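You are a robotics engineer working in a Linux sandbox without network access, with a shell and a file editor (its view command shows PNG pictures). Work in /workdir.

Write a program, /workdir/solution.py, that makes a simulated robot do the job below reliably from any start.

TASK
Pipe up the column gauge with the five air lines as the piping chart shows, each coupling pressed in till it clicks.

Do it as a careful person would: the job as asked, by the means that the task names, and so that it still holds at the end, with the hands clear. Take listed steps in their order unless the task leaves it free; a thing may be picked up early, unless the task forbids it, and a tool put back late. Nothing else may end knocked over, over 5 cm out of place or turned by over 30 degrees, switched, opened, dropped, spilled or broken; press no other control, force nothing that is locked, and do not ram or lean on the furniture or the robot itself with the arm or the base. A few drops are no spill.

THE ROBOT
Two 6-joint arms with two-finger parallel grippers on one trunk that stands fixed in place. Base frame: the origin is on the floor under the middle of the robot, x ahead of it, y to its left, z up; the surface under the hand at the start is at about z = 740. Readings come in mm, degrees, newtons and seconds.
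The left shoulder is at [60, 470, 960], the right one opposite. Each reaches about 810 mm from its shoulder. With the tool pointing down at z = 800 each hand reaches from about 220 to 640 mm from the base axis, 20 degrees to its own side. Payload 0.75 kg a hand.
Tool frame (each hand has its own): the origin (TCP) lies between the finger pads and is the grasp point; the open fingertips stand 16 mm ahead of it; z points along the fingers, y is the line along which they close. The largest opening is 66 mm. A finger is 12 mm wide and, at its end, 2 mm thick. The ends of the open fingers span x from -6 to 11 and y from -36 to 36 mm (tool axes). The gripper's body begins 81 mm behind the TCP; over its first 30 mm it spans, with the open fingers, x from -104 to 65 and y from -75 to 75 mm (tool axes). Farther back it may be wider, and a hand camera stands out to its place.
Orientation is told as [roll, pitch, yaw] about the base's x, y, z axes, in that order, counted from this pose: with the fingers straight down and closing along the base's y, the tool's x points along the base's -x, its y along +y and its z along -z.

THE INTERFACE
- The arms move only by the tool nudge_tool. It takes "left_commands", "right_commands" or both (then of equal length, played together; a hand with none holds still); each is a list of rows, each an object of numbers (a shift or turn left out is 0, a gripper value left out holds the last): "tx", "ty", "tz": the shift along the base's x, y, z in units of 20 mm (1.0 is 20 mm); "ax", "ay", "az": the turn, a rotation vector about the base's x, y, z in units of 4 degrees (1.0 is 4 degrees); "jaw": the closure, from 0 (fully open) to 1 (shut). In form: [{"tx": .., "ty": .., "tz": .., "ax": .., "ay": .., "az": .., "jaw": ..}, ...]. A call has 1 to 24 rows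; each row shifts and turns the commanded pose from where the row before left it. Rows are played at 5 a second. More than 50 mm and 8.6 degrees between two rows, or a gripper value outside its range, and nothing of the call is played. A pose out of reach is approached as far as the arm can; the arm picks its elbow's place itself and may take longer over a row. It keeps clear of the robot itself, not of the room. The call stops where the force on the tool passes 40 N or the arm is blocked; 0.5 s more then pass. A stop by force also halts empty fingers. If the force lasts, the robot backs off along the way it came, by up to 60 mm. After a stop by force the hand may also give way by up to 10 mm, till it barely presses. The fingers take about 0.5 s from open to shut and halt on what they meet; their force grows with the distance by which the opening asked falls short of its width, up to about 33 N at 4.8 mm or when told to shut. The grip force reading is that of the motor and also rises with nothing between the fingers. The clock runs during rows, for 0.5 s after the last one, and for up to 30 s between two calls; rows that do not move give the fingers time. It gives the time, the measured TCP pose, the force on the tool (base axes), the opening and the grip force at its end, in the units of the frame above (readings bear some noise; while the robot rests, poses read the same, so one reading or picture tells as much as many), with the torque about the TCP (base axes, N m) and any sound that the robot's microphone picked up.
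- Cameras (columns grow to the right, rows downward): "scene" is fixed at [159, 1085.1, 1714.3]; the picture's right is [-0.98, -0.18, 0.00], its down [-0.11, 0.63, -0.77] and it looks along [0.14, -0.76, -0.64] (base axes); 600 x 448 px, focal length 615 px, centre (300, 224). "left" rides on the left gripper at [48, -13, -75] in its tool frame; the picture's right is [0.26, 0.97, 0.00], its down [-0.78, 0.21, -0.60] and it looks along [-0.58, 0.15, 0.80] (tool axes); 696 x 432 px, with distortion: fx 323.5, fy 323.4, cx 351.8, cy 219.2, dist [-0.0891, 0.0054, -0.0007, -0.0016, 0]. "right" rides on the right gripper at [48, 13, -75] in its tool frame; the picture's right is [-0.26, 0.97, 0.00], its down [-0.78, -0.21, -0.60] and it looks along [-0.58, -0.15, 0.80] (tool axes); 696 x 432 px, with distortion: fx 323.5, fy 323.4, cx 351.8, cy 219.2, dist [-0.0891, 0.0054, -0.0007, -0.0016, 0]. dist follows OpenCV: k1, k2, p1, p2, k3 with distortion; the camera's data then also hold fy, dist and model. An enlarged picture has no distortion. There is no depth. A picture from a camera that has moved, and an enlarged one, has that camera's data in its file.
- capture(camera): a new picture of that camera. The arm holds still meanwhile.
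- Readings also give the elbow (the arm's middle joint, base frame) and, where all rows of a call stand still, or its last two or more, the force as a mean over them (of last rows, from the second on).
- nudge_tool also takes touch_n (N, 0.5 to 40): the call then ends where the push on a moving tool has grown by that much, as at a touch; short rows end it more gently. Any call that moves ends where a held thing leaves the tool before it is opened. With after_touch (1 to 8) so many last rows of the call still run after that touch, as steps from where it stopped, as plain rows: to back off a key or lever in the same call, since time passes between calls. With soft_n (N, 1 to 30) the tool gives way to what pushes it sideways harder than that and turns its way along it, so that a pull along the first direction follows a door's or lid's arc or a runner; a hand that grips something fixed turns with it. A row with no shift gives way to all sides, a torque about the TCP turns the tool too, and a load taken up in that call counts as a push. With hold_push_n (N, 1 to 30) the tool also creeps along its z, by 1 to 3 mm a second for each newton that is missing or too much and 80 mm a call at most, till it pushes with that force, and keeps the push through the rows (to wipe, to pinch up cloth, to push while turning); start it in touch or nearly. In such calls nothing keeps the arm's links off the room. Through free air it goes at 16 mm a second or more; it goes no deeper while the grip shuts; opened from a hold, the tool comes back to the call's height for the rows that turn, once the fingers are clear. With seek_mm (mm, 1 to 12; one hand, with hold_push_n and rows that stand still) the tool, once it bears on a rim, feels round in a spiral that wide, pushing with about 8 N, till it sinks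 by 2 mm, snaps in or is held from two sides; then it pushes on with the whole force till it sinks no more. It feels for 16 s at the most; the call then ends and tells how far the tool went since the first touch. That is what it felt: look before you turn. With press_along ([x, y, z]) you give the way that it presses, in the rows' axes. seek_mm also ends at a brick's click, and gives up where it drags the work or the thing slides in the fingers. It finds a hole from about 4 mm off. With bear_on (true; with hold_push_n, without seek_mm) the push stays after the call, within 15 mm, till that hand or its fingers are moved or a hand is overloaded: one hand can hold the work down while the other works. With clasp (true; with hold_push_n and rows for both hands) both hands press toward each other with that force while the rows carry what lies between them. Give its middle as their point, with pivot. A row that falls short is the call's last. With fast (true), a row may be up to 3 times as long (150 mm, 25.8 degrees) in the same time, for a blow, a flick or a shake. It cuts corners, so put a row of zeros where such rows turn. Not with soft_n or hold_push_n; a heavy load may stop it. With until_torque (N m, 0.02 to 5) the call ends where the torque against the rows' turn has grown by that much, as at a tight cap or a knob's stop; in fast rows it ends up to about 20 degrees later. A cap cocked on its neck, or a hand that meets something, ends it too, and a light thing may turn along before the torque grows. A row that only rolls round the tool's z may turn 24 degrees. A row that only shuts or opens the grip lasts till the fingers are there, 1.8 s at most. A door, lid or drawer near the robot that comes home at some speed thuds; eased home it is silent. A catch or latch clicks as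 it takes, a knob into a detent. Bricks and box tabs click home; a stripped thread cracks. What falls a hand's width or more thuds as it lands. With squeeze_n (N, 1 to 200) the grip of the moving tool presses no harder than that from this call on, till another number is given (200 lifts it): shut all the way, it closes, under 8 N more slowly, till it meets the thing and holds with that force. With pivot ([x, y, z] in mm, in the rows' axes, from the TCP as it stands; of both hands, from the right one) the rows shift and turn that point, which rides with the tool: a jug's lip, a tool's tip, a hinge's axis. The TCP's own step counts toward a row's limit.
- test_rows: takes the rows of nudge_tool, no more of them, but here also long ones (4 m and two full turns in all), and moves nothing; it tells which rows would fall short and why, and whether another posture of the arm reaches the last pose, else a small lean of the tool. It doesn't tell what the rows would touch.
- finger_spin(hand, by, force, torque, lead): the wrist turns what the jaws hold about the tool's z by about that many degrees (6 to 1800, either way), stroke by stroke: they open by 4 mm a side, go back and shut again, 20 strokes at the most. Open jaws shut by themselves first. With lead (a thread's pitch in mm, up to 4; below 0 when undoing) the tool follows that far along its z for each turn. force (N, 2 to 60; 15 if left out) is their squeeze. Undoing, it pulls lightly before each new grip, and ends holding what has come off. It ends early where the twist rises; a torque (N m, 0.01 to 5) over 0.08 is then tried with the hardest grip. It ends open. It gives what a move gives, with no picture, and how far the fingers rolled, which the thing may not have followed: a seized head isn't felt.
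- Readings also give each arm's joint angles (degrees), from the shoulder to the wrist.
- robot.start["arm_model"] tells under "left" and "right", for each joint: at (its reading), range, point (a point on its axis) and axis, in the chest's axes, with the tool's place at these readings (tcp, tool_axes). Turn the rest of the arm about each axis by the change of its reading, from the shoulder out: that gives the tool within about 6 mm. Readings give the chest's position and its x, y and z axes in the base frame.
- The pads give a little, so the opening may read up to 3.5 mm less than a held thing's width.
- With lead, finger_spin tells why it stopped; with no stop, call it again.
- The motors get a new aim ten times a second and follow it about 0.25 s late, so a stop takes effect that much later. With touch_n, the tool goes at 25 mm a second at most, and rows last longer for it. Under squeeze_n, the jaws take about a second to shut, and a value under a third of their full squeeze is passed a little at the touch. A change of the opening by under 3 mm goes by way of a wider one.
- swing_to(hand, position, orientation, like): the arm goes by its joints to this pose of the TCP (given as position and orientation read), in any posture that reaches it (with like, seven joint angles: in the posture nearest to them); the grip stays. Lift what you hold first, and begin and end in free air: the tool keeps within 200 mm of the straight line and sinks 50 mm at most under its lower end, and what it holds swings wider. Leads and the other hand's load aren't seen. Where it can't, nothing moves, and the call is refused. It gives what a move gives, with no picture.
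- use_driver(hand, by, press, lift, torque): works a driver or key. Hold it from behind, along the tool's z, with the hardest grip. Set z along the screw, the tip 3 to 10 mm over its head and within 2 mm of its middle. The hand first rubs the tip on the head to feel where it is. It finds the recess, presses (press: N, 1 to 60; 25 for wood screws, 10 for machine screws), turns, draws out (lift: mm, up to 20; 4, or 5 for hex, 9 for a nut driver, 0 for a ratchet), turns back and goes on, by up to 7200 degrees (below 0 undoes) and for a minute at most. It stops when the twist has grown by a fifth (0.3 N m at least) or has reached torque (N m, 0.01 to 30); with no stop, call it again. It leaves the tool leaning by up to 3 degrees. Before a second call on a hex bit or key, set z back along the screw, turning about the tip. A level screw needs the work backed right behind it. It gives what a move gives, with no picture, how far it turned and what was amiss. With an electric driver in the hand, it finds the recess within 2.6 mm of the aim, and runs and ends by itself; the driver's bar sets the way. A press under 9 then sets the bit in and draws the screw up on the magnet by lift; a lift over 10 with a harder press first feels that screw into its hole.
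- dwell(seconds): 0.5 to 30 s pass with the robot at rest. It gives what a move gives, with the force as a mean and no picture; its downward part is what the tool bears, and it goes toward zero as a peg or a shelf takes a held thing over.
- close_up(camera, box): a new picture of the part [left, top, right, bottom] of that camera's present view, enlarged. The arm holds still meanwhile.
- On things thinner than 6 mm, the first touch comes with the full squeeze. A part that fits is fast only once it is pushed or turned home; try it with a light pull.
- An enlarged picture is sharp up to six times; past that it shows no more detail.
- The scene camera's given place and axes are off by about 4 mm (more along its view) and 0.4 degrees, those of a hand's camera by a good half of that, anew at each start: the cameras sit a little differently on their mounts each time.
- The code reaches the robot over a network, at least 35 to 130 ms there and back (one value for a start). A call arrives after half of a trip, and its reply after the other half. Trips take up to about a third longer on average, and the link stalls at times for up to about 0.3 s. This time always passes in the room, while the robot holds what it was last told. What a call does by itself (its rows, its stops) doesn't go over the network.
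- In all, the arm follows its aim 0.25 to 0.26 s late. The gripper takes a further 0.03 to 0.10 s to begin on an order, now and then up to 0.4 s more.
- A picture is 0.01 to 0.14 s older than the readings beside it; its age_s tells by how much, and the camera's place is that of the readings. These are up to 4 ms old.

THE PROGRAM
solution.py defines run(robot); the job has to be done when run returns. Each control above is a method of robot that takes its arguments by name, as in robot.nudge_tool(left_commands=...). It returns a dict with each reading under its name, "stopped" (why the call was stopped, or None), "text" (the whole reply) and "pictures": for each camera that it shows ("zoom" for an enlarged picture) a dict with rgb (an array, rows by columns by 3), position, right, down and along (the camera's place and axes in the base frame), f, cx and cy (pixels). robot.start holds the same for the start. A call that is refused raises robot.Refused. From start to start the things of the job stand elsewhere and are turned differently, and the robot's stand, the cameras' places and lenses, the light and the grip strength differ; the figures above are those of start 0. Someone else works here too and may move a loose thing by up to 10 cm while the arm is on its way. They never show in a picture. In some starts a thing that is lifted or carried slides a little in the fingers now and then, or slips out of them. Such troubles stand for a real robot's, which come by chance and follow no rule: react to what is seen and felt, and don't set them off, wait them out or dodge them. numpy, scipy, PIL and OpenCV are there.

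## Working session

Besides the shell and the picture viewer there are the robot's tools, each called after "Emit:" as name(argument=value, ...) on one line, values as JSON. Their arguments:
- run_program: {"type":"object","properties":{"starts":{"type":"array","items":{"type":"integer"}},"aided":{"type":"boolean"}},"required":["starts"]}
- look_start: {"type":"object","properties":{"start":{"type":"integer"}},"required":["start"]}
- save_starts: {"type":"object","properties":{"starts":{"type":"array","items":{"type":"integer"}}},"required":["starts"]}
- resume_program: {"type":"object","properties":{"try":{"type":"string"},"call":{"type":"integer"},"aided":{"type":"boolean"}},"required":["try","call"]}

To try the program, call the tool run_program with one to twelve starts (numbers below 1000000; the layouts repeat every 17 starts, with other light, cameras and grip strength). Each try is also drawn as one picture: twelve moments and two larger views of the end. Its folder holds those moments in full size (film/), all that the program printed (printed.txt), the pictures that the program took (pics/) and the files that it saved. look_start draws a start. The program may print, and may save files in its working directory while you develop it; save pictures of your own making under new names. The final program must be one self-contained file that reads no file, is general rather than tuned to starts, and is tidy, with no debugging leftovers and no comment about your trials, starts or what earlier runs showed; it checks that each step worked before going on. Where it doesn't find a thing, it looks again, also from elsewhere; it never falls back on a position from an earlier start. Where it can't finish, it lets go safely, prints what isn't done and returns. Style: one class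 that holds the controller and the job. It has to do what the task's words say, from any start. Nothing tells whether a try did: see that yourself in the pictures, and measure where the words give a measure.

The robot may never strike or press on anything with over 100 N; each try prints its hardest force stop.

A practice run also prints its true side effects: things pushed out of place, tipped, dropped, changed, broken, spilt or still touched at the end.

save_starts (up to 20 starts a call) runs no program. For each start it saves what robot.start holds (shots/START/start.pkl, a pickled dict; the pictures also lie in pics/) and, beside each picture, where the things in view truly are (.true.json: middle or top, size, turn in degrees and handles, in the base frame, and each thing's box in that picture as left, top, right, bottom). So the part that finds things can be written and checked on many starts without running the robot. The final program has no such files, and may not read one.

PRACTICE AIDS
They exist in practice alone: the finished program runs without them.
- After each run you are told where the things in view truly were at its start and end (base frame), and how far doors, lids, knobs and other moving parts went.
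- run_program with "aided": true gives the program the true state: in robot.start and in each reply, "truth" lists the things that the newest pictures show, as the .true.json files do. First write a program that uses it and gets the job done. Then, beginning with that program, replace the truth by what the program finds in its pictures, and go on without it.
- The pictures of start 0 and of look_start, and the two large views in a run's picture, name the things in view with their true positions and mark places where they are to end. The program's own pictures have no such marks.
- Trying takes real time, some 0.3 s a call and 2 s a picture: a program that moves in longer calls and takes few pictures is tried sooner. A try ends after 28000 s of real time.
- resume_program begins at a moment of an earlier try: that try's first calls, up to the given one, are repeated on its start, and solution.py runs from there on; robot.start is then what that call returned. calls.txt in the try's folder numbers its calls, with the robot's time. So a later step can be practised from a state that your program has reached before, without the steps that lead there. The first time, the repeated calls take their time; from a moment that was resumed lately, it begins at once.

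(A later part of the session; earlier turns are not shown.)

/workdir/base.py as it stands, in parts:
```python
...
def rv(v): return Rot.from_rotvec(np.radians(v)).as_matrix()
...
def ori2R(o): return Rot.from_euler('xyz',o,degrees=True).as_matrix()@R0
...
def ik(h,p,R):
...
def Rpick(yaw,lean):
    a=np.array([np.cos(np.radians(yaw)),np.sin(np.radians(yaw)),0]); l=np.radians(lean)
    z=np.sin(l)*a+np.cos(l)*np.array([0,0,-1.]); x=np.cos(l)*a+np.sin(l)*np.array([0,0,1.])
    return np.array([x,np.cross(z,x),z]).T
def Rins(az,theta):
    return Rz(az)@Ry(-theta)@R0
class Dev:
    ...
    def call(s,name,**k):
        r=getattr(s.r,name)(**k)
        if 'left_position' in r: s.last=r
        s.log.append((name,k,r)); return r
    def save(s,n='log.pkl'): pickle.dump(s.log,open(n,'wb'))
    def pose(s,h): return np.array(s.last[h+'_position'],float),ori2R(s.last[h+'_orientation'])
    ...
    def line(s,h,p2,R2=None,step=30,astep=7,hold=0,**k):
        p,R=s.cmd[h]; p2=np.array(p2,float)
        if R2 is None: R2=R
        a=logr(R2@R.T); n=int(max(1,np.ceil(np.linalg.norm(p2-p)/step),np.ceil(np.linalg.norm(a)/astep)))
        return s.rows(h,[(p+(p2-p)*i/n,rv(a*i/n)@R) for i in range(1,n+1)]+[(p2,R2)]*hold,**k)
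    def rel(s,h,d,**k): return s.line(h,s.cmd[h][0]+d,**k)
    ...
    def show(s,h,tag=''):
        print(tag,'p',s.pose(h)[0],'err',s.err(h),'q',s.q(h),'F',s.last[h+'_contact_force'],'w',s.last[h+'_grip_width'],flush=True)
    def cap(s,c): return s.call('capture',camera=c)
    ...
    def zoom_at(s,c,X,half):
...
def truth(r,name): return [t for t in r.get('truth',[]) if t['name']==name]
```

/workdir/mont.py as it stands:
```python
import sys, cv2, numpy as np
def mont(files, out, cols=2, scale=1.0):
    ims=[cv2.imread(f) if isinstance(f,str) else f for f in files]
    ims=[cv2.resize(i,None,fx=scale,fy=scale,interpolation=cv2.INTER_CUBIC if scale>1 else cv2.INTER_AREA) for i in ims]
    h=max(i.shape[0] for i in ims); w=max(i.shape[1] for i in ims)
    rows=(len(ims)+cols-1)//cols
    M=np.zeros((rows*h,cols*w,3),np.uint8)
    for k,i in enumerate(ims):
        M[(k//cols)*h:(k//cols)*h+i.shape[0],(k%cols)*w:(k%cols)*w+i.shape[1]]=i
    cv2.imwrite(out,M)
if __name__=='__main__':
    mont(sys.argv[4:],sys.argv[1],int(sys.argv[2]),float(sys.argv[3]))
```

```bash
cd /workdir; cat runs/003_start4/printed.txt | cut -c1-700 | head -60; ls runs/003_start4 runs/003_start4/pics | head -50; python3 -c "
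import pickle
L=pickle.load(open('runs/003_start4/log.pkl','rb'))
for n,k,r in L:
    if n=='nudge_tool':
        t=[l for l in r['text'].split('\n') if not l.startswith(('left_','right_','chest','clock','left joints','right joints'))]
        if t: print(r['clock'],t)
"
```

```text
<class 'list'> [{'name': 'black air line', 'centre': [385.0, 362.0, 743.0], 'corners': [[365.0, 212.0, 747.0], [365.0, 212.0, 747.0], [405.0, 511.0, 747.0], [405.0, 511.0, 747.0]], 'top_z': 747.0}, {'name': 'black coupling', 'centre': [408.0, 532.0, 747.0], 'size': [14.0, 14.0, 43.0], 'yaw': -10.0, 'tilt': 90, 'foot_top_z': [740.0, 754.0]}, {'name': 'black coupling', 'centre': [363.0, 192.0, 747.0], 'size': [14.0, 14.0, 43.0], 'yaw': -10.0, 'tilt': 90, 'foot_top_z': [740.0, 754.0]}, {'name': 'blue air line', 'centre': [409.0, -147.0, 743.0], 'corners': [[384.0, 12.0, 747.0], [427.0, -307.0, 747.0], [427.0, -
(array([ 298. ,  190.4, 1128.4]), array([[-1.,  0., -0.],
       [ 0.,  1.,  0.],
       [ 0.,  0., -1.]])) (array([ 298. ,  191.2, 1128.4]), array([[-1.,  0., -0.],
       [ 0.,  1.,  0.],
       [ 0.,  0., -1.]]))
 p [ 299.5 -347.8 1052.8] err [-0.5  2.2  2.8  0.2  0.6 -0.1] q [ 27.  -16.3   0.  108.6   0.   88.8  26.9] F [2.8, 1.9, 1.3] w 65.8
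[array([ 39.3,  17.2,   0. ,  84.6, -25.3,  99.6, -50.1]), array([ 39.3,  17.2,   0. ,  84.6, 154.7, -99.6, 129.9])]
 p [ 399.2  298.6 1004.9] err [-0.8 -1.4  4.9 -0.6  0.8  0.7] q [ 39.1  17.5   0.   83.1 -24.3 101.2 -50.6] F [-0.1, -0.9, 0.8] w 66.2
[]
 p [398.5 136.8 998.1] err [-1.5 36.8 -1.9  0.2  1.3  0.5] q [ 52.2  48.6   0.   31.6 -23.  125.7 -47. ] F [-4.9, 5.9, -1.4] w 66.2
[array([ 39.3,  23.8,   0. ,  94.7, -25. ,  84.5, -43.1]), array([ 39.3,  23.8,   0. ,  94.7, 155. , -84.5, 136.9])]
 p [397.4 335.  894.2] err [-2.6 35.  -5.8  0.1  1.8  0.5] q [ 35.4  21.5   0.   99.8 -25.6  81.8 -45.6] F [3.8, -2.1, -0.4] w 66.2
[array([ 20.7,  25.3,   0. ,  72. ,  12.1, 113.5,  22.5])]
 p [397.  336.9 990.4] err [-3.  36.9 -9.6  0.5  1.2 -0.1] q [ 16.7  23.5   0.   77.2   9.6 112.3  17.7] F [-0.2, 0.2, -2.9] w 66.2
[]
 p [396.1 138.8 998.8] err [-3.9 38.8 -1.2  0.3  0.   0.2] q [ 36.7  46.2   0.   35.8  22.9 123.4  45.3] F [-6.1, 4.9, -2.5] w 66.2
[array([26.6,  4.8,  0. , 95.6, -0. , 79.6, 26.6])]
 p [398.6 334.6 997.2] err [-1.4 34.6 -2.8 -0.3  0.8  0.3] q [21.5  2.6  0.  99.   0.6 79.1 21.6] F [3.3, -1.1, 0.4] w 66.2
[array([ 10.2,   0. ,   0. , 107.9,  34.9,  69.5,  88.4]), array([  10.2,    0. ,    0. ,  107.9, -145.1,  -69.5,  -91.6])]
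 p [399.  335.4 997.1] err [-1.  35.4 -2.9  1.1  0.6 -0.4] q [  4.8  -0.4   0.  108.6  33.6  72.8  84.1] F [3.3, 0.0, 0.2] w 66.2
[array([ 46.7,  28.8,   0. ,  66.2,  25. ,  62. , 129.4]), array([  46.7,   28.8,    0. ,   66.2, -155. ,  -62. ,  -50.6])]
 p [396.1  38.5 997.9] err [-3.9 38.5 -2.1  1.5  0.3 -0.1] q [ 44.1  23.1   0.   75.3  25.6  61.  125.7] F [-2.7, 2.9, -1.9] w 66.2
[array([ 37.5,  22. ,   0. ,  97.6,  37.4,  45.3, 104.3]), array([  37.5,   22. ,    0. ,   97.6, -142.6,  -45.3,  -75.7])]
 p [398.5 136.8 890.8] err [-1.5 36.8 -9.2  1.8  0.9 -0. ] q [ 33.9  19.8   0.  102.6  37.4  46.1 100.4] F [4.2, -1.8, -0.5] w 66.2
dwell p [397.7 137.4 890.8] err [-2.3 37.4 -9.2  1.7  0.9  0.1] q [ 33.9  19.6   0.  102.8  37.5  46.  100.3] F [2.9, -3.1, -0.8] w 66.2
0 1 p [397.7 137.4 890.9] err [-4.3 37.4 -9.1  1.7  0.9 -0. ] q [ 33.9  19.6   0.  102.8  37.5  46.  100.3] F [1.3, -1.4, -2.1] w 66.2
0 1 p [398.  137.5 891.1] err [-6.  37.5 -8.9  1.7  0.9 -0. ] q [ 33.9  19.6   0.  102.8  37.5  46.  100.3] F [-1.1, 0.1, -1.0] w 66.2
0 1 p [399.3 138.6 891.3] err [-6.7 38.6 -8.7  1.7  0.8  0.1] q [ 33.7  19.6   0.  102.8  37.5  46.  100.2] F [-2.0, 0.5, -0.9] w 66.2
0 1 p [400.9 138.3 893.2] err [-7.1 38.3 -6.8  1.5  0.6  0.1] q [ 33.6  19.6   0.  102.4  37.5  46.2 100.2] F [-2.4, 1.0, -1.5] w 66.2
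0 1 p [403.1 138.6 895.5] err [-6.9 38.6 -4.5  1.4  0.5  0.1] q [ 33.4  19.6   0.  101.9  37.4  46.6 100.2] F [-1.5, 1.8, -0.4] w 66.2
0 -1 p [403.2 138.6 895.6] err [-4.8 38.6 -4.4  1.4  0.4  0. ] q [ 33.3  19.6   0.  101.9  37.4  46.6 100.1] F [-0.1, 1.0, -0.5] w 66.2
0 -1 p [403.  138.3 895.6] err [-3.  38.3 -4.4  1.4  0.3 -0. ] q [ 33.4  19.6   0.  101.9  37.4  46.6 100. ] F [2.4, -1.8, -1.0] w 66.2
0 -1 p [402.7 138.1 894.9] err [-1.3 38.1 -5.1  1.4  0.3 -0. ] q [ 33.5  19.6   0.  102.1  37.4  46.4 100. ] F [2.9, -2.4, -1.2] w 66.2
0 -1 p [401.2 138.  894.1] err [-0.8 38.  -5.9  1.5  0.6  0. ] q [ 33.6  19.6   0.  102.3  37.4  46.4 100.2] F [3.2, -2.1, -0.3] w 66.2
0 -1 p [398.5 138.7 892.5] err [-1.5 38.7 -7.5  1.7  0.7 -0. ] q [ 33.7  19.4   0.  102.8  37.4  46.2 100.2] F [4.4, -2.5, -0.7] w 66.2
1 1 p [398.  138.9 892.3] err [-2.  36.9 -7.7  1.7  0.8 -0.1] q [ 33.8  19.4   0.  102.9  37.4  46.2 100.2] F [4.2, -2.3, -1.1] w 66.2
1 1 p [397.  140.  892.2] err [-3.  36.  -7.8  1.7  0.8 -0.1] q [ 33.7  19.2   0.  103.3  37.6  46.1 100. ] F [2.5, -2.3, -0.7] w 66.2
1 1 p [397.2 142.6 891.6] err [-2.8 36.6 -8.4  1.7  0.8 -0.1] q [ 33.3  19.    0.  103.7  37.8  46.1  99.4] F [3.8, -1.3, -1.2] w 66.2
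1 1 p [396.3 143.5 891.9] err [-3.7 35.5 -8.1  1.7  0.8 -0.1] q [ 33.3  18.9   0.  103.9  37.8  46.1  99.2] F [3.8, -2.7, -0.5] w 66.2
1 1 p [397.4 146.9 892.1] err [-2.6 36.9 -7.9  1.7  0.7  0.1] q [ 32.9  18.6   0.  104.2  37.9  46.1  98.9] F [3.0, -3.4, -1.0] w 66.2
1 -1 p [397.3 146.9 892.2] err [-2.7 38.9 -7.8  1.6  0.7  0.1] q [ 32.8  18.6   0.  104.3  37.9  46.1  98.9] F [2.1, -0.5, -1.5] w 66.2
1 -1 p [396.3 145.5 892.4] err [-3.7 39.5 -7.6  1.6  0.8  0. ] q [ 33.1  18.5   0.  104.3  37.9  46.1  99. ] F [1.0, -0.6, -1.1] w 66.2
1 -1 p [395.  144.  892.5] err [-5.  40.  -7.5  1.6  0.9  0.1] q [ 33.3  18.5   0.  104.3  37.9  46.1  99.3] F [-0.6, 0.2, -0.6] w 66.2
1 -1 p [393.6 142.3 892.5] err [-6.4 40.3 -7.5  1.7  0.9  0. ] q [ 33.6  18.5   0.  104.3  37.9  46.   99.7] F [-1.5, 0.7, -1.0] w 66.2
1 -1 p [395.1 140.9 894.5] err [-4.9 40.9 -5.5  1.5  0.8  0. ] q [ 33.7  18.5   0.  103.9  37.7  46.  100. ] F [-1.3, 1.5, -1.6] w 66.2
2 1 p [395.1 140.4 894.7] err [-4.9 40.4 -7.3  1.6  0.7  0.2] q [ 33.8  18.5   0.  103.8  37.5  46.  100.3] F [-1.8, 1.3, -1.0] w 66.2
2 1 p [394.7 140.8 894.8] err [-5.3 40.8 -9.2  1.8  0.9  0.2] q [ 33.8  18.5   0.  103.7  37.3  46.2 100.6] F [-0.5, 0.9, -2.7] w 66.2
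2 1 p [394.3 140.5 895.1] err [ -5.7  40.5 -10.9   1.8   0.9   0.1] q [ 33.9  18.5   0.  103.7  37.2  46.2 100.7] F [0.2, 0.9, -1.8] w 66.2
2 1 p [393.7 140.5 895.3] err [ -6.3  40.5 -12.7   2.    1.1   0.2] q [ 33.9  18.5   0.  103.6  37.   46.5 101.1] F [-0.7, 1.3, -2.1] w 66.2
2 1 p [393.5 140.5 896.2] err [ -6.5  40.5 -13.8   2.    1.2   0.1] q [ 33.9  18.5   0.  103.4  36.9  46.8 101.2] F [0.2, 0.0, -2.9] w 66.2
2 -1 p [394.  140.1 897. ] err [ -6.   40.1 -11.    2.    1.2   0.1] q [ 33.9  18.4   0.  103.3  36.8  46.9 101.3] F [0.5, -0.3, -1.3] w 66.2
2 -1 p [394.3 139.9 897.3] err [-5.7 39.9 -8.7  1.9  1.1  0.1] q [ 33.9  18.4   0.  103.3  36.9  46.8 101.3] F [0.8, -0.8, -0.9] w 66.2
2 -1 p [395.8 139.2 897.9] err [-4.2 39.2 -6.1  1.7  0.7  0.1] q [ 33.9  18.4   0.  103.2  37.1  46.4 100.9] F [1.3, -0.1, -1.4] w 66.2
2 -1 p [396.3 138.7 898.3] err [-3.7 38.7 -3.7  1.5  0.4  0.1] q [ 33.9  18.4   0.  103.3  37.3  46.2 100.7] F [0.9, -0.2, 0.1] w 66.2
2 -1 p [397.4 138.  898.8] err [-2.6 38.  -1.2  1.2  0.1  0.2] q [ 33.9  18.4   0.  103.3  37.5  45.8 100.4] F [1.8, -1.0, 0.5] w 66.2
runs/003_start4:
calls.txt
film
film.png
log.pkl
pics
printed.txt
solution.py

runs/003_start4/pics:
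000_left.json
000_left.png
000_right.json
000_right.png
000_scene.json
000_scene.png
002_zoom.json
002_zoom.png
003_zoom.json
003_zoom.png
004_zoom.json
004_zoom.png
007_left.json
007_left.png
009_left.json
009_left.png
011_left.json
011_left.png
014_left.json
014_left.png
016_left.json
016_left.png
018_left.json
018_left.png
021_left.json
021_left.png
023_left.json
023_left.png
025_left.json
025_left.png
8.3 ['left hand out of reach, approached as far as the arm can: row 6 (row 6: joint 5 at its end (1 is at the shoulder); short by 7.0 mm and 0.0 degrees)']
```

```bash
cd /workdir; python3 mont.py v/a.png 3 0.9 runs/003_start4/pics/00{2,3,4}_zoom.png runs/003_start4/pics/0{07,09,11,14,16,18,21,23,25}_left.png
```

```text
(no output)
```

View /workdir/v/a.png

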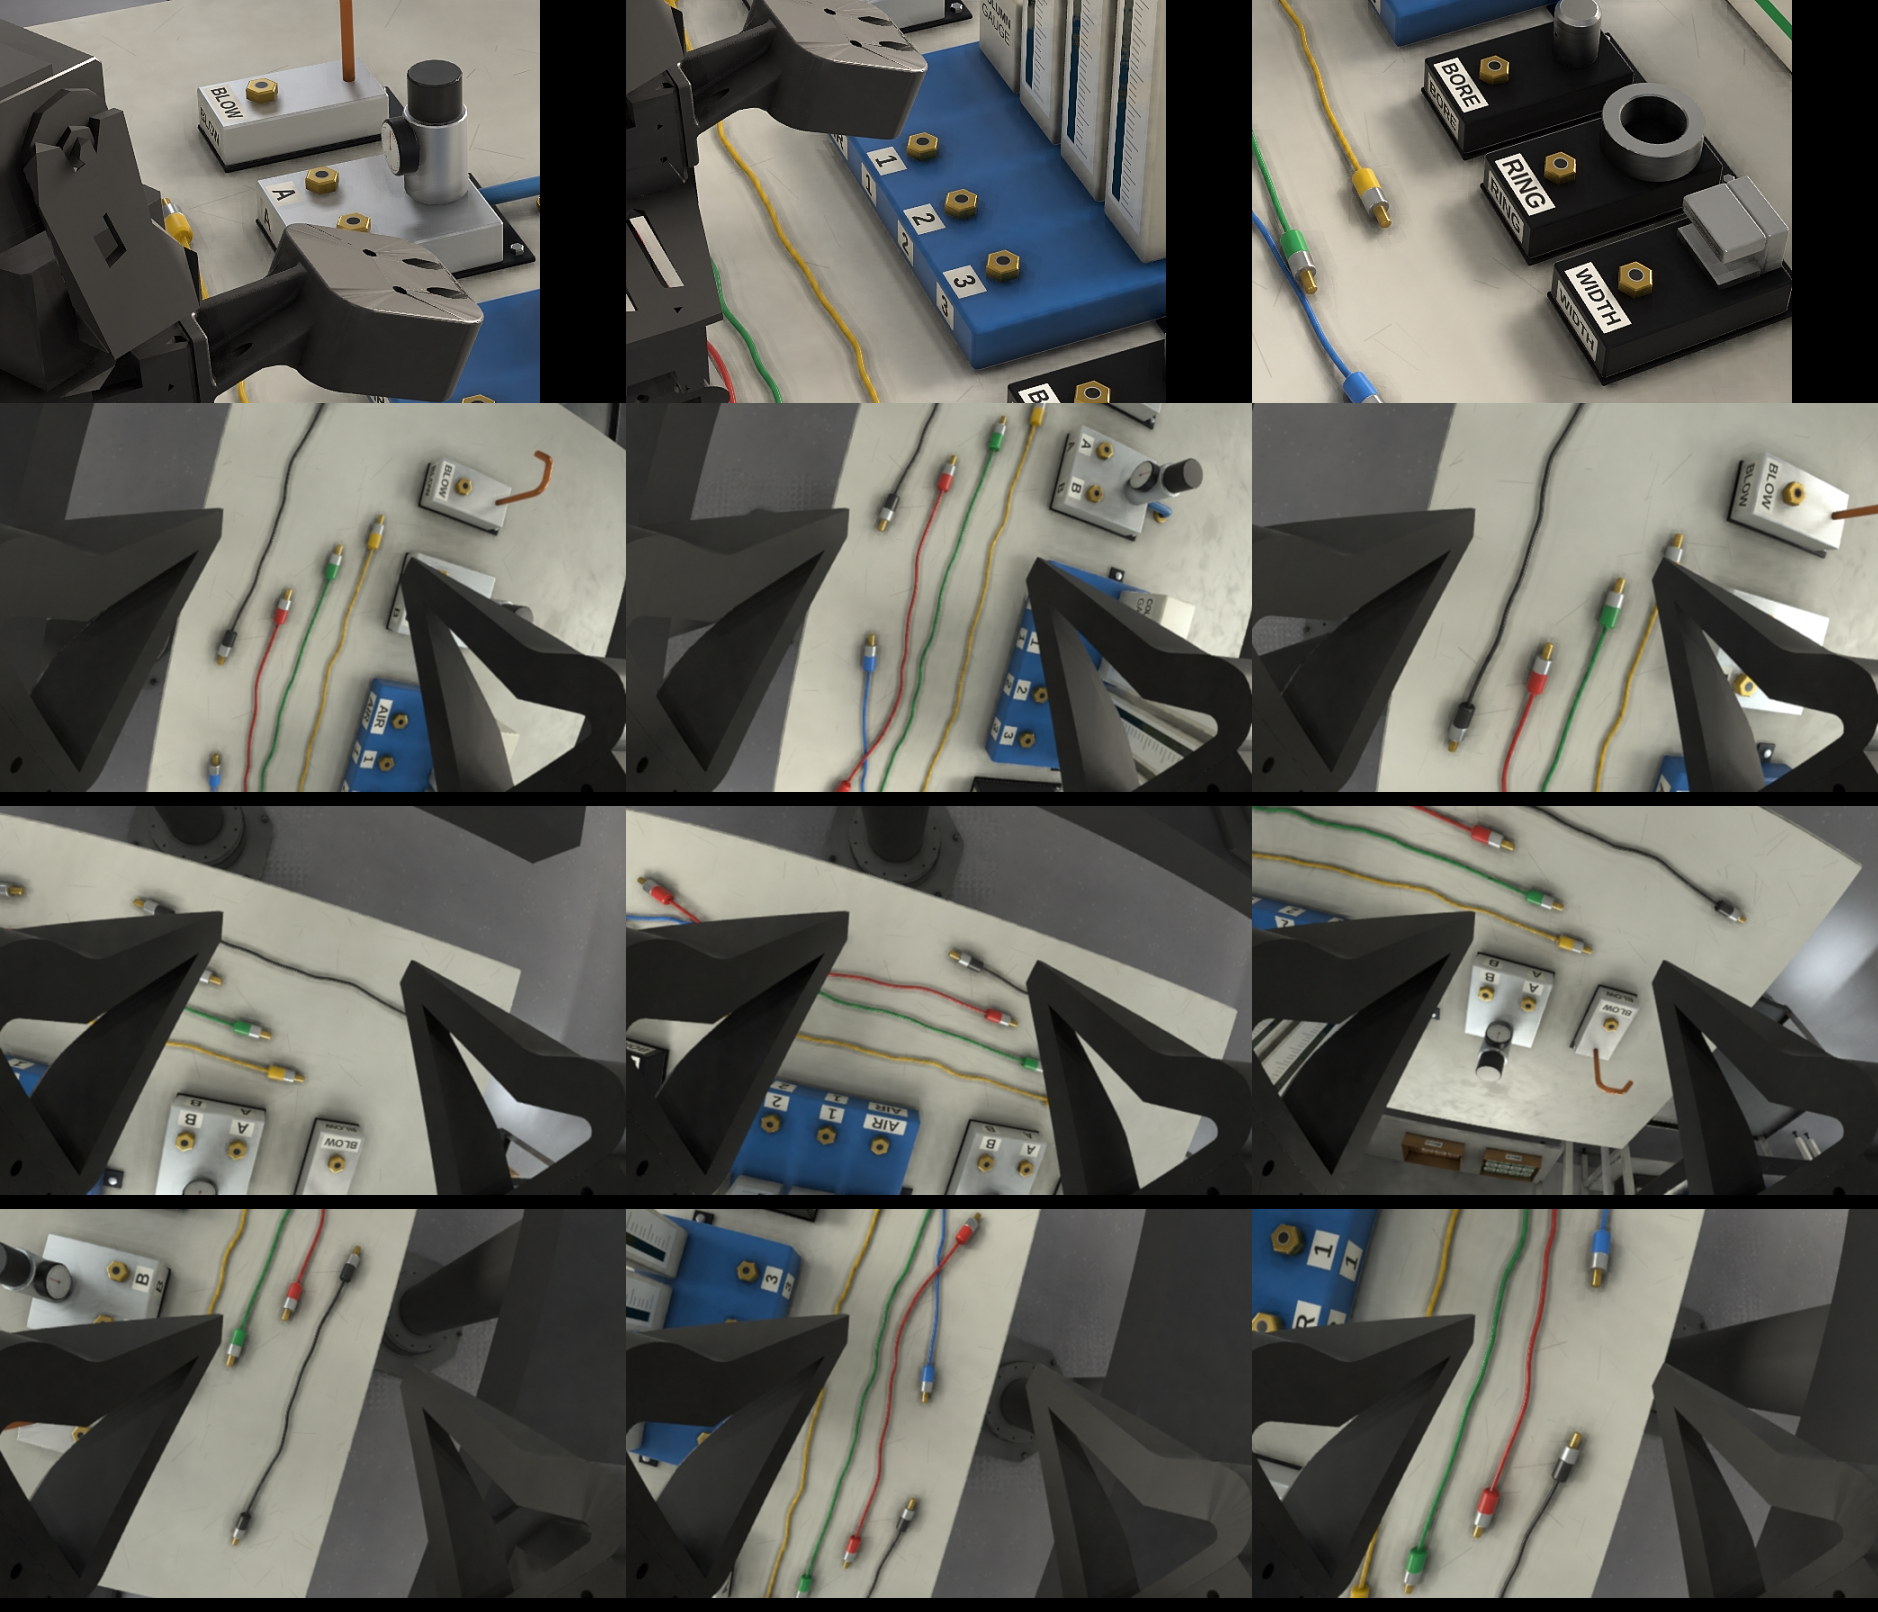

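```bash
cd /workdir; cat > cal1.py <<'E'
import sys
from base import *
from scipy.optimize import least_squares
L=pickle.load(open(sys.argv[1]+'/log.pkl','rb'))
last=L[0][2]
for n,k,r in L:
    if 'left_position' in r: last=r
    if n=='capture':
        c=k['camera']; p=r['pictures'][c]; H,W=p['rgb'].shape[:2]
        T=[t for t in r['truth'] if 'coupling' in t['name']]
        print(r['truth'][1], r.keys()); break
E
python3 cal1.py runs/003_start4
```

```text
{'name': 'black coupling', 'centre': [408.0, 532.0, 747.0], 'size': [14.0, 14.0, 43.0], 'yaw': -10.0, 'tilt': 90, 'foot_top_z': [740.0, 754.0]} dict_keys(['stopped', 'text', 'taken', 'truth', 'pictures'])
```

```bash
cd /workdir; cat >> base.py <<'E'
def extra(r): return [l for l in r['text'].split('\n') if not l.startswith(('left_','right_','chest','clock','left joints','right joints'))]
def coupling(r,col,near):
    c=min(truth(r,col+' coupling'),key=lambda t:np.linalg.norm(np.array(t['centre'])-near))
    C=np.array(c['centre']); e=min(truth(r,col+' air line')[0]['corners'],key=lambda x:abs(np.linalg.norm(C-x)-21))
    y=c['yaw']+90; a=np.array([np.cos(np.radians(y)),np.sin(np.radians(y)),0])
    if a@(C-e)<0: a=-a; y+=180
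    return C,a,y
def goto(s,h,p,R,n=2,tol=1.0,**k):
    p=np.array(p,float); s.line(h,p,R,**k)
    for i in range(n):
        m,Rm=s.pose(h)
        if np.linalg.norm(p-m)<tol: break
        s.line(h,s.cmd[h][0]+p-m,R@Rm.T@s.cmd[h][1],hold=1)
Dev.goto=goto
def jaw(s,h,j,**k): return s.call('nudge_tool',**{h+'_commands':[{'jaw':j}]},**k)
Dev.jaw=jaw
E
cat > e1.py <<'E'
def run(robot):
    d=Dev(robot); h='left'
    try:
        d.line('right',[300,-350,1050]); d.show('right')
        C,a,y=coupling(robot.start,'black',[408,532,747]); print(C,a,y)
        R=Rpick(y,33); G=C-a*10
        tcp=G-11.6*R[:,2]
        d.line(h,tcp+[0,0,150],R); d.jaw(h,0.5)
        d.goto(h,tcp+[0,0,35],R); d.show(h,'hover'); d.cap(h); d.zoom_at(h,C,45)
        d.zoom_at('scene',C+[0,0,50],160)
        r=d.rel(h,[0,0,-55],step=5,touch_n=5); d.show(h,'touch'); print(extra(r)); d.cap(h)
        d.zoom_at('scene',C+[0,0,20],60)
        r=d.jaw(h,1.0); d.show(h,'shut'); print(extra(r),r['left_grasp_force']); d.cap(h)
        d.line(h,d.pose(h)[0]+[0,0,120],step=10); d.show(h,'up'); r=d.cap(h); print(truth(r,'black coupling'))
        P=np.array([500,480,900.]); R2=Rins(-35,57); print(ik(h,P,R2))
        d.line(h,P,R2,step=20,astep=6); d.show(h,'turned'); r=d.cap(h); print(truth(r,'black coupling'))
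        d.zoom_at(h,d.pose(h)[0]+[8,0,-18],40)
        d.zoom_at('scene',P,200)
    finally: d.save()
E
cat base.py e1.py > solution.py
cat > last.sh <<'E'
#!/bin/bash
ls -d /workdir/runs/* | sort | tail -n ${1:-1}
E
chmod +x last.sh
```

```text
(no output)
```

Emit:
run_program(starts=[4], aided=true)

```text
start 4: the program ran to its end; ended at 22 s after 19 calls; force stops 0; side effects: ag black line a is still touched; picture: runs/004_start4/film.png
truly, at the start (base frame, mm): black air line middle [385.0, 362.0, 743.0]; black coupling middle [408.0, 532.0, 747.0], turned -10.0 degrees; black coupling middle [363.0, 192.0, 747.0], turned -10.0 degrees; blue air line middle [409.0, -147.0, 743.0]; blue coupling middle [382.0, 33.0, 747.0], turned 2.0 degrees; blue coupling middle [431.0, -327.0, 747.0], turned -1.0 degrees; yellow air line middle [497.0, 90.0, 742.0]; yellow coupling middle [507.0, 372.0, 747.0], turned -5.0 degrees; yellow coupling middle [488.0, -191.0, 747.0], turned -4.0 degrees; red air line middle [414.0, 46.0, 743.0]; red coupling middle [418.0, 256.0, 747.0], turned -8.0 degrees; red coupling middle [382.0, -159.0, 747.0], turned -108.0 degrees; green air line middle [447.0, 51.0, 742.0]; green coupling middle [464.0, 322.0, 747.0], turned -4.0 degrees; green coupling middle [430.0, -220.0, 747.0], turned -3.0 degrees
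truly, at the end (base frame, mm): black air line middle [472.0, 377.0, 843.0]; black coupling middle [499.0, 478.0, 873.0], turned -31.0 degrees; blue air line middle [409.0, -147.0, 743.0]; blue coupling middle [382.0, 33.0, 747.0], turned 2.0 degrees; blue coupling middle [431.0, -327.0, 747.0], turned -1.0 degrees; yellow air line middle [497.0, 90.0, 742.0]; yellow coupling middle [507.0, 372.0, 747.0], turned -5.0 degrees; yellow coupling middle [488.0, -191.0, 747.0], turned -4.0 degrees; red air line middle [414.0, 46.0, 743.0]; red coupling middle [382.0, -159.0, 747.0], turned -108.0 degrees; green air line middle [447.0, 51.0, 742.0]; green coupling middle [430.0, -220.0, 747.0], turned -3.0 degrees
 p [ 299.3 -348.2 1052.6] err [-0.7  1.8  2.6  0.2  0.6 -0.1] q [ 27.  -16.4   0.  108.7   0.   88.8  26.8] F [2.8, 1.8, 1.3] w 65.8
[408. 532. 747.] [0.2 1.  0. ] 80.0
hover p [405.1 515.6 791.5] err [-1.6 -2.9  4.7 -0.7  1.   0.3] q [ 10.6  22.9   0.  124.9 -50.4  44.8 -49. ] F [0.9, -0.6, 1.2] w 32.9
STOP stopped in row 9 (left hand): the force on the tool changed by as much as was asked; the commanded pose now lies on the row's line, as far along as the tool got
touch p [402.7 518.1 757.9] err [0. 0. 0. 0. 0. 0.] q [ 10.5  28.8   0.  125.  -55.6  41.6 -43. ] F [1.3, 0.1, 2.9] w 32.8
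["stopped in row 9 (left hand): the force on the tool changed by as much as was asked; the commanded pose now lies on the row's line, as far along as the tool got"]
shut p [402.3 518.2 757.8] err [-0.4  0.1 -0.1 -0.1 -0.1  0.2] q [ 10.4  28.8   0.  125.  -55.4  41.5 -42.9] F [0.5, -1.2, 1.4] w 12.5
[] 33.4
up p [399.7 518.6 870.6] err [-2.6  0.4 -7.2 -0.   0.9  0.6] q [ 10.3  10.4   0.  123.1 -41.   56.1 -63.9] F [-1.5, 0.1, -2.3] w 12.5
[{'name': 'black coupling', 'centre': [404.0, 536.0, 862.0], 'size': [14.0, 14.0, 43.0], 'yaw': 17.0, 'tilt': 91, 'foot_top_z': [854.0, 870.0]}, {'name': 'black coupling', 'centre': [371.0, 222.0, 747.0], 'size': [14.0, 14.0, 43.0], 'yaw': 170.0, 'tilt': 90, 'foot_top_z': [740.0, 754.0]}]
[array([ -19.3,   13.3,    0. ,  126.6,   91.9,   43. , -129.8]), array([-19.3,  13.3,   0. , 126.6, -88.1, -43. ,  50.2])]
turned p [501.8 479.4 901.3] err [ 1.8 -0.6  1.3  0.1  0.9  0.6] q [ -18.8   13.     0.   126.    90.8   41.8 -127.5] F [1.3, -0.4, 0.7] w 12.4
[{'name': 'black coupling', 'centre': [499.0, 478.0, 873.0], 'size': [14.0, 14.0, 43.0], 'yaw': -31.0, 'tilt': 5, 'foot_top_z': [850.0, 895.0]}, {'name': 'black coupling', 'centre': [402.0, 261.0, 749.0], 'size': [14.0, 14.0, 43.0], 'yaw': 167.0, 'tilt': 74, 'foot_top_z': [734.0, 764.0]}]
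```

```bash
cd /workdir; D=$(./last.sh); cat $D/printed.txt; python3 mont.py v/a.png 3 0.9 $(ls $D/pics/*.png | grep -v 000_)
```

```text
 p [ 299.3 -348.2 1052.6] err [-0.7  1.8  2.6  0.2  0.6 -0.1] q [ 27.  -16.4   0.  108.7   0.   88.8  26.8] F [2.8, 1.8, 1.3] w 65.8
[408. 532. 747.] [0.2 1.  0. ] 80.0
hover p [405.1 515.6 791.5] err [-1.6 -2.9  4.7 -0.7  1.   0.3] q [ 10.6  22.9   0.  124.9 -50.4  44.8 -49. ] F [0.9, -0.6, 1.2] w 32.9
STOP stopped in row 9 (left hand): the force on the tool changed by as much as was asked; the commanded pose now lies on the row's line, as far along as the tool got
touch p [402.7 518.1 757.9] err [0. 0. 0. 0. 0. 0.] q [ 10.5  28.8   0.  125.  -55.6  41.6 -43. ] F [1.3, 0.1, 2.9] w 32.8
["stopped in row 9 (left hand): the force on the tool changed by as much as was asked; the commanded pose now lies on the row's line, as far along as the tool got"]
shut p [402.3 518.2 757.8] err [-0.4  0.1 -0.1 -0.1 -0.1  0.2] q [ 10.4  28.8   0.  125.  -55.4  41.5 -42.9] F [0.5, -1.2, 1.4] w 12.5
[] 33.4
up p [399.7 518.6 870.6] err [-2.6  0.4 -7.2 -0.   0.9  0.6] q [ 10.3  10.4   0.  123.1 -41.   56.1 -63.9] F [-1.5, 0.1, -2.3] w 12.5
[{'name': 'black coupling', 'centre': [404.0, 536.0, 862.0], 'size': [14.0, 14.0, 43.0], 'yaw': 17.0, 'tilt': 91, 'foot_top_z': [854.0, 870.0]}, {'name': 'black coupling', 'centre': [371.0, 222.0, 747.0], 'size': [14.0, 14.0, 43.0], 'yaw': 170.0, 'tilt': 90, 'foot_top_z': [740.0, 754.0]}]
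[array([ -19.3,   13.3,    0. ,  126.6,   91.9,   43. , -129.8]), array([-19.3,  13.3,   0. , 126.6, -88.1, -43. ,  50.2])]
turned p [501.8 479.4 901.3] err [ 1.8 -0.6  1.3  0.1  0.9  0.6] q [ -18.8   13.     0.   126.    90.8   41.8 -127.5] F [1.3, -0.4, 0.7] w 12.4
[{'name': 'black coupling', 'centre': [499.0, 478.0, 873.0], 'size': [14.0, 14.0, 43.0], 'yaw': -31.0, 'tilt': 5, 'foot_top_z': [850.0, 895.0]}, {'name': 'black coupling', 'centre': [402.0, 261.0, 749.0], 'size': [14.0, 14.0, 43.0], 'yaw': 167.0, 'tilt': 74, 'foot_top_z': [734.0, 764.0]}]
```

View /workdir/v/a.png

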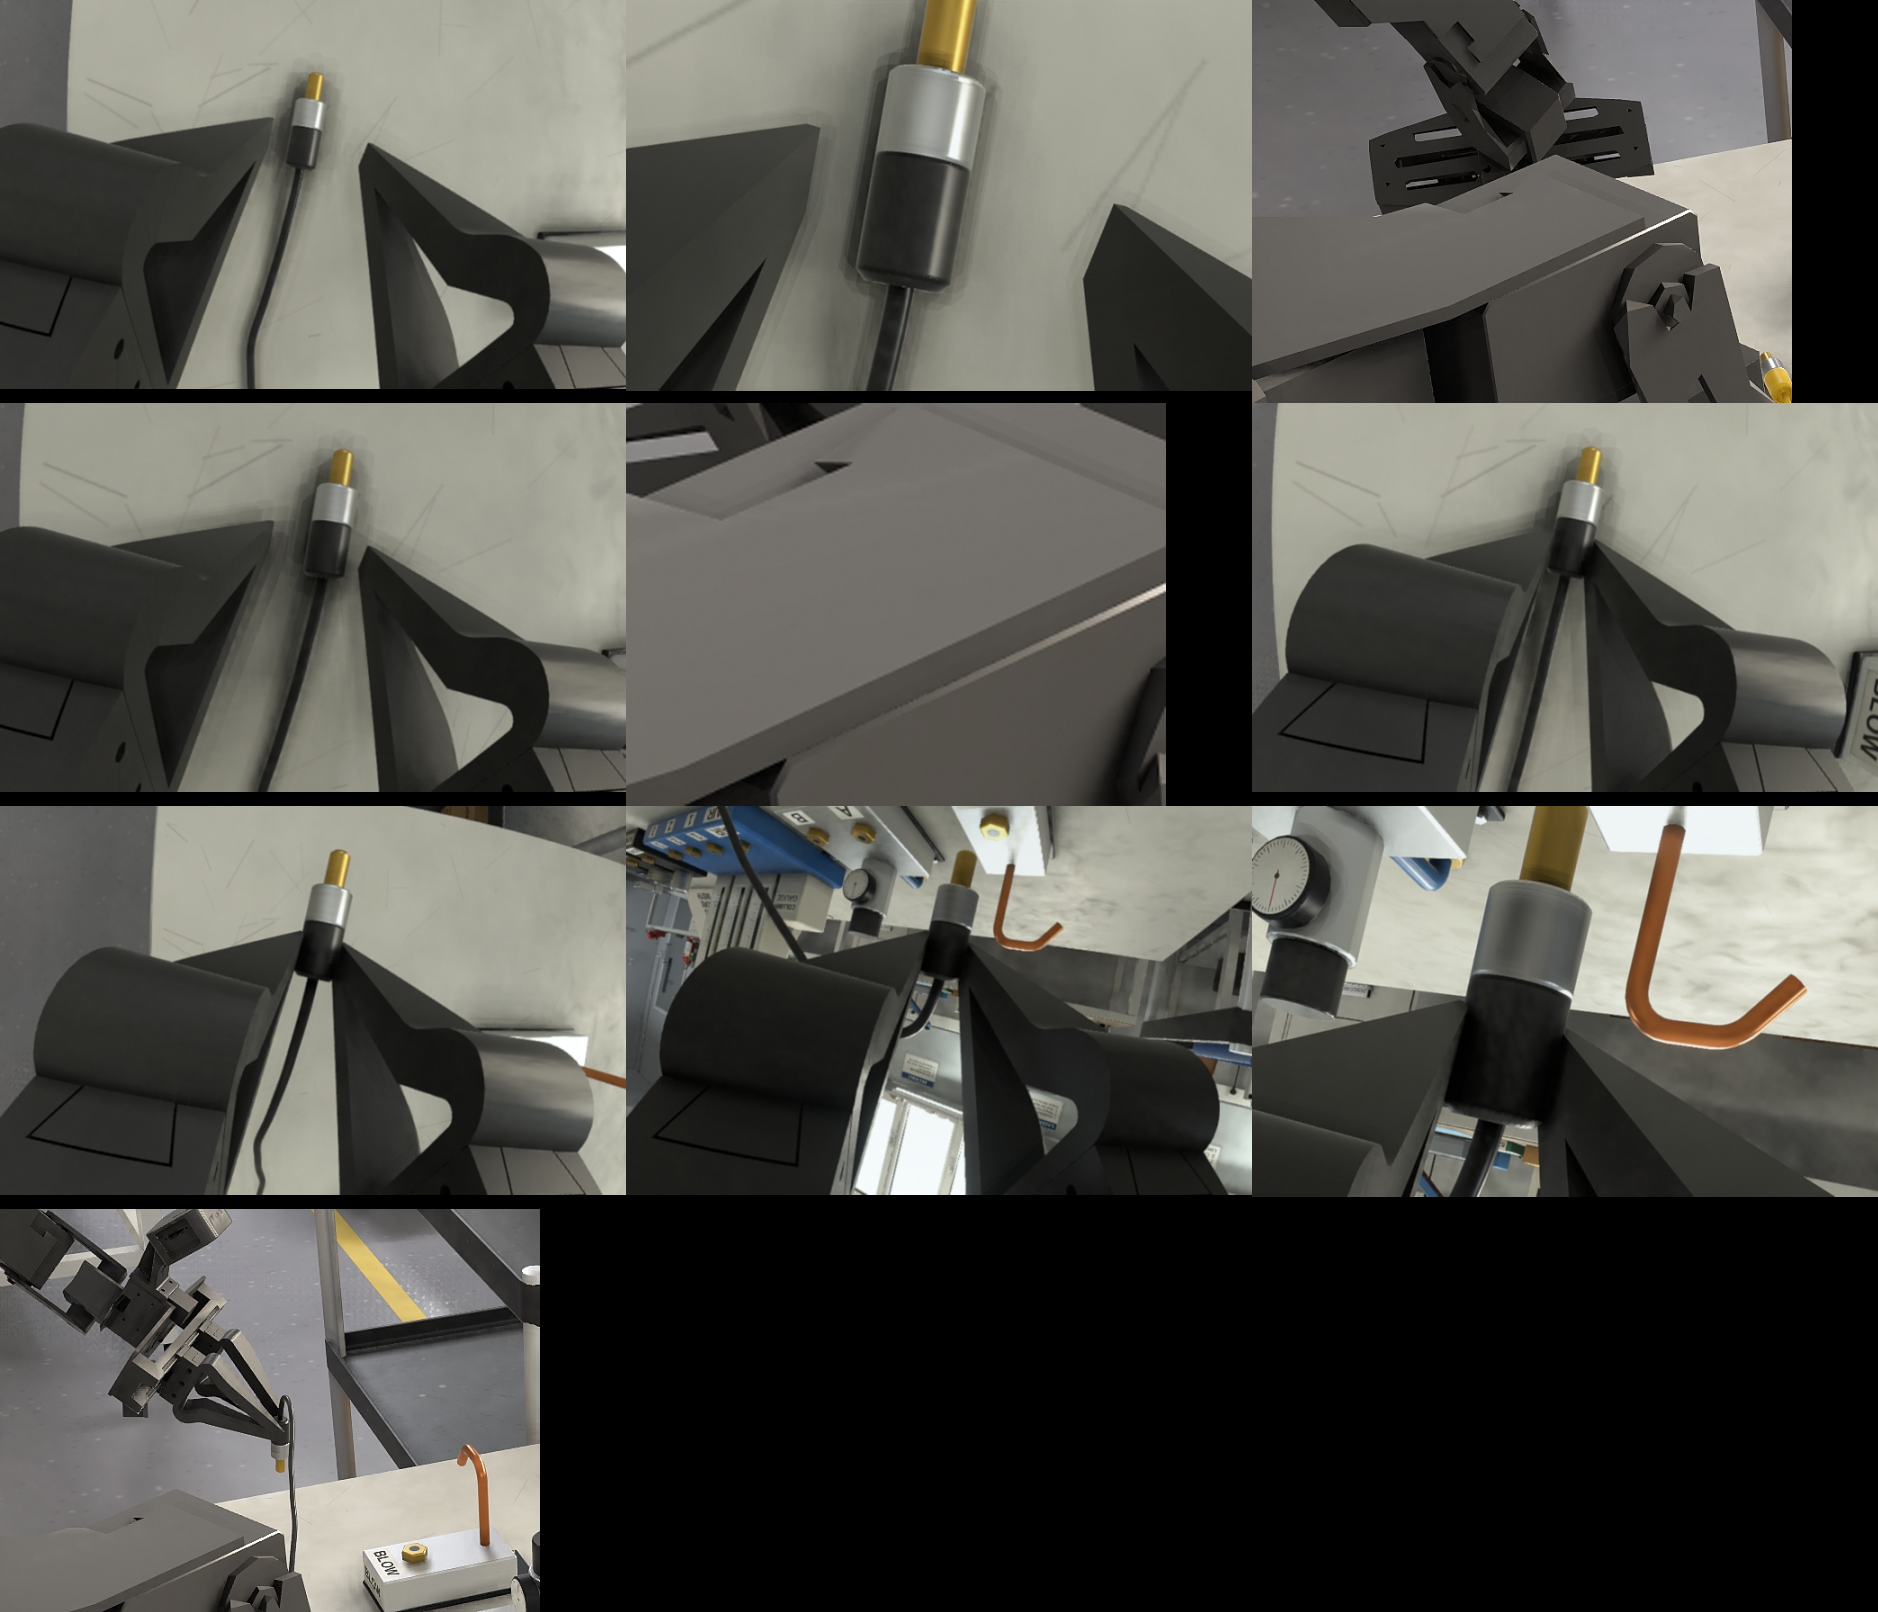

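```bash
cd /workdir; cat > vis0.py <<'E'
from base import *
from scipy.optimize import least_squares
class Cam:
    def __init__(s,p):
        s.rgb=p['rgb']; s.p=np.array(p['position'],float); R=np.array([p['right'],p['down'],p['along']],float).T
        U,_,V=np.linalg.svd(R); s.R=U@V
        s.K=np.array([[p['f'],0,p['cx']],[0,p.get('fy',p['f']),p['cy']],[0,0,1]]); s.D=np.array(p.get('dist',np.zeros(5)),float)
    def proj(s,X,p=None,R=None):
        p=s.p if p is None else p; R=s.R if R is None else R
        Y=(np.atleast_2d(X)-p)@R
        return cv2.projectPoints(Y,np.zeros(3),np.zeros(3),s.K,s.D)[0][:,0]
    def ray(s,uv,R=None):
        R=s.R if R is None else R
        n=cv2.undistortPoints(np.array(uv,float).reshape(-1,1,2),s.K,s.D)[:,0]
        return np.c_[n,np.ones(len(n))]@R.T
    def hit(s,uv,z):
        d=s.ray(uv); return s.p+d*((z-s.p[2])/d[:,2])[:,None]
def pics(run):
    L=pickle.load(open(run+'/log.pkl','rb')); last=L[0][2]; out=[]
    for i,(n,k,r) in enumerate(L):
        if 'left_position' in r: last=r
        for c,p in r['pictures'].items():
            cam=Cam(p); cam.name=k.get('camera',c); cam.state=last; cam.i=i; cam.zoom=c=='zoom'; cam.truth=r.get('truth'); out.append(cam)
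    return out
E
cat > t.py <<'E'
from vis0 import *
P=pics('runs/003_start4')
for c in P[3:6]:
    hsv=cv2.cvtColor(c.rgb,cv2.COLOR_RGB2HSV)
    m=((hsv[...,0]>15)&(hsv[...,0]<30)&(hsv[...,1]>110)).astype(np.uint8)
    n,lab,st,ce=cv2.connectedComponentsWithStats(m)
    for i in range(1,n):
        if st[i,4]<200: continue
        x,y,w,h,a=st[i]; sub=(lab[y:y+h,x:x+w]!=i).astype(np.uint8)
        n2,l2,s2,c2=cv2.connectedComponentsWithStats(sub,connectivity=4)
        for j in range(1,n2):
            if s2[j,0]>0 and s2[j,1]>0 and s2[j,0]+s2[j,2]<w and s2[j,1]+s2[j,3]<h and s2[j,4]>20:
                uv=c2[j]+[x,y]; X=c.hit(uv,776)[0]; d=(X-c.p)@c.R[:,2]
                print(c.i,uv,X,'nut w %.1f hole w %.1f'%(w*d/c.K[0,0],s2[j,2]*d/c.K[0,0]))
E
python3 t.py
```

```text
2 [357.1 193.2] [595.4 338.3 776. ] nut w 19.4 hole w 10.2
2 [392.1 244.9] [595.2 282.9 776. ] nut w 19.4 hole w 9.9
3 [329.1 156.7] [594.1  91.4 776. ] nut w 19.2 hole w 9.3
3 [372.3 220.4] [593.8  30.9 776. ] nut w 18.0 hole w 9.5
3 [418.6 288.9] [593.5 -29.5 776. ] nut w 17.9 hole w 9.2
3 [518.1 436.2] [ 592.9 -145.6  776. ] nut w 20.4 hole w 9.5
4 [269.1  72.5] [ 592.8 -145.5  776. ] nut w 20.2 hole w 9.8
4 [342.5 181.1] [ 592.4 -236.4  776. ] nut w 20.6 hole w 9.8
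4 [426.2 304.9] [ 591.9 -327.2  776. ] nut w 21.3 hole w 9.6
```

```bash
cd /workdir; cat > t.py <<'E'
from vis0 import *
P=pics('runs/003_start4')
tr=P[0].truth
def blobs(c,kind):
    hsv=cv2.cvtColor(cv2.GaussianBlur(c.rgb,(0,0),0.7),cv2.COLOR_RGB2HSV).astype(int); H,S,V=hsv.transpose(2,0,1)
    m={'brass':(H>15)&(H<30)&(S>100),'red':((H<8)|(H>170))&(S>120),'green':(H>55)&(H<85)&(S>100),'blue':(H>98)&(H<118)&(S>130)}[kind].astype(np.uint8)
    k=cv2.getStructuringElement(cv2.MORPH_ELLIPSE,(9,9))
    if kind=='brass': m=cv2.morphologyEx(m,cv2.MORPH_CLOSE,cv2.getStructuringElement(cv2.MORPH_ELLIPSE,(11,11)))
    m=cv2.morphologyEx(m,cv2.MORPH_OPEN,k)
    n,lab,st,ce=cv2.connectedComponentsWithStats(m)
    return ce[1:],st[1:,4]
ports=np.array([[596,470,773],[595.4,338.3,773],[595.2,282.9,773],[594,161,773],[594.1,91.4,773],[593.8,31,773],[593.5,-29.5,773],[593,-145.5,773]])
known=[]
for col in ('red','green','blue'):
    for t in truth({'truth':tr},col+' coupling'):
        C,a,y=coupling({'truth':tr},col,t['centre']); known.append((col,C-13*a))
obs=[]
hp=[c for c in P if c.name=='left']
for k,c in enumerate(hp):
    for j,X in enumerate(ports):
        ce,ar=blobs(c,'brass'); u=c.proj(X)[0]; d=(X-c.p)@c.R[:,2]
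        if len(ce)==0 or d<50: continue
        e=np.linalg.norm(ce-u,axis=1); i=e.argmin(); ex=np.pi*(10*323/d)**2
        if e[i]<30 and .6<ar[i]/ex<1.5: obs.append((k,j,ce[i]))
    for col,X in known:
        ce,ar=blobs(c,col); u=c.proj(X)[0]; d=(X-c.p)@c.R[:,2]
        if len(ce)==0 or d<50: continue
        e=np.linalg.norm(ce-u,axis=1); i=e.argmin(); ex=14*16*(323/d)**2
        if e[i]<30 and .6<ar[i]/ex<1.5: obs.append((k,X,ce[i]))
def res(x):
    Q=x[:24].reshape(8,3).copy(); Q[:,2]=Q[0,2]; E=x[24:].reshape(-1,6); r=[]
    for k,j,uv in obs:
        c=hp[k]; X=Q[j] if isinstance(j,int) else j; t=np.array(c.state['left_position']); Re=rv(E[k,:3])
        r+=list(c.proj(X,t+E[k,3:]+Re@(c.p-t),Re@c.R)[0]-uv)
    return np.r_[r,(E/[10,10,10,10,10,10]).ravel(),(x[:24]-ports.ravel())/100]
r=least_squares(res,np.r_[ports.ravel(),np.zeros(6*len(hp))],loss='soft_l1',f_scale=0.7)
print(r.x[:24].reshape(8,3))
for k,c in enumerate(hp):
    e=r.x[24+6*k:30+6*k]; Rt=ori2R(c.state['left_orientation'])
    rr=[np.hypot(*r.fun[2*i:2*i+2]) for i,o in enumerate(obs) if o[0]==k]
    print(k,len(rr),'med %.1f'%np.median(rr),'base',e,'tool',e[:3]@Rt,e[3:]@Rt,'q',np.array(c.state['left_joint angles']))
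E
python3 t.py
```

```text
[[ 592.   446.1  776.5]
 [ 589.7  332.4  773. ]
 [ 589.   277.8  773. ]
 [ 589.   149.3  773. ]
 [ 588.4   89.4  773. ]
 [ 588.    29.7  773. ]
 [ 605.2  -32.6  773. ]
 [ 593.  -145.5  773. ]]
0 2 med 0.0 base [-1.6 -1.8  3.1  0.4 -0.9 -0.2] tool [ 1.6 -1.8 -3.1] [-0.4 -0.9  0.2] q [ 49.6   3.7   0.   72.3   0.  104.9  49.4]
1 3 med 0.3 base [-1.5 -3.9 -0.2 -0.3 -1.2 -3.5] tool [-3.4 -1.5 -1.9] [-2.8 -0.3  2.3] q [ 39.1  17.5   0.   83.1 -24.3 101.2 -50.6]
2 6 med 0.3 base [-0.7 -3.5  1.  -0.9 -6.8 -5.2] tool [-2.3 -0.7 -2.7] [-8.5 -0.9  0.6] q [ 52.2  48.6   0.   31.6 -23.  125.7 -47. ]
3 3 med 0.2 base [-1.6 -4.1 -0.6  0.6 -2.9 -5.1] tool [-3.7 -1.6 -1.6] [-5.2  0.7  2.6] q [ 35.4  21.5   0.   99.8 -25.6  81.8 -45.6]
4 3 med 0.3 base [ 1.6 -1.8  0.9  4.   2.8 -5.4] tool [-0.8 -1.8 -1.7] [-6.4  2.7  2.2] q [ 16.7  23.5   0.   77.2   9.6 112.3  17.7]
5 7 med 0.3 base [ 0.9 -1.7  2.7 -1.4 -3.7 -6.3] tool [ 0.7 -1.7 -2.7] [-2.3 -3.8  6. ] q [ 36.7  46.2   0.   35.8  22.9 123.4  45.3]
6 5 med 0.2 base [-0.4 -2.7  1.3  1.6  1.6 -2. ] tool [ 0.5 -2.7 -1.2] [-1.6  1.6  2. ] q [21.5  2.6  0.  99.   0.6 79.1 21.6]
7 3 med 0.1 base [ 2.2 -0.3  1.8  0.6 -0.4 -2.1] tool [ 1.2 -2.2 -1.4] [-0.8 -0.6  2. ] q [  4.8  -0.4   0.  108.6  33.6  72.8  84.1]
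8 4 med 0.4 base [-2.4 -0.8  4.3  1.1 -0.6 12.5] tool [ 2.9  2.4 -3.2] [  7.   -1.1 -10.4] q [ 44.1  23.1   0.   75.3  25.6  61.  125.7]
9 3 med 0.2 base [ 1.6 -0.3  2.4 -1.2 -4.3 -3.5] tool [ 1.5 -1.5 -1.9] [1.8 1.2 5.2] q [ 33.9  19.8   0.  102.6  37.4  46.1 100.4]
```

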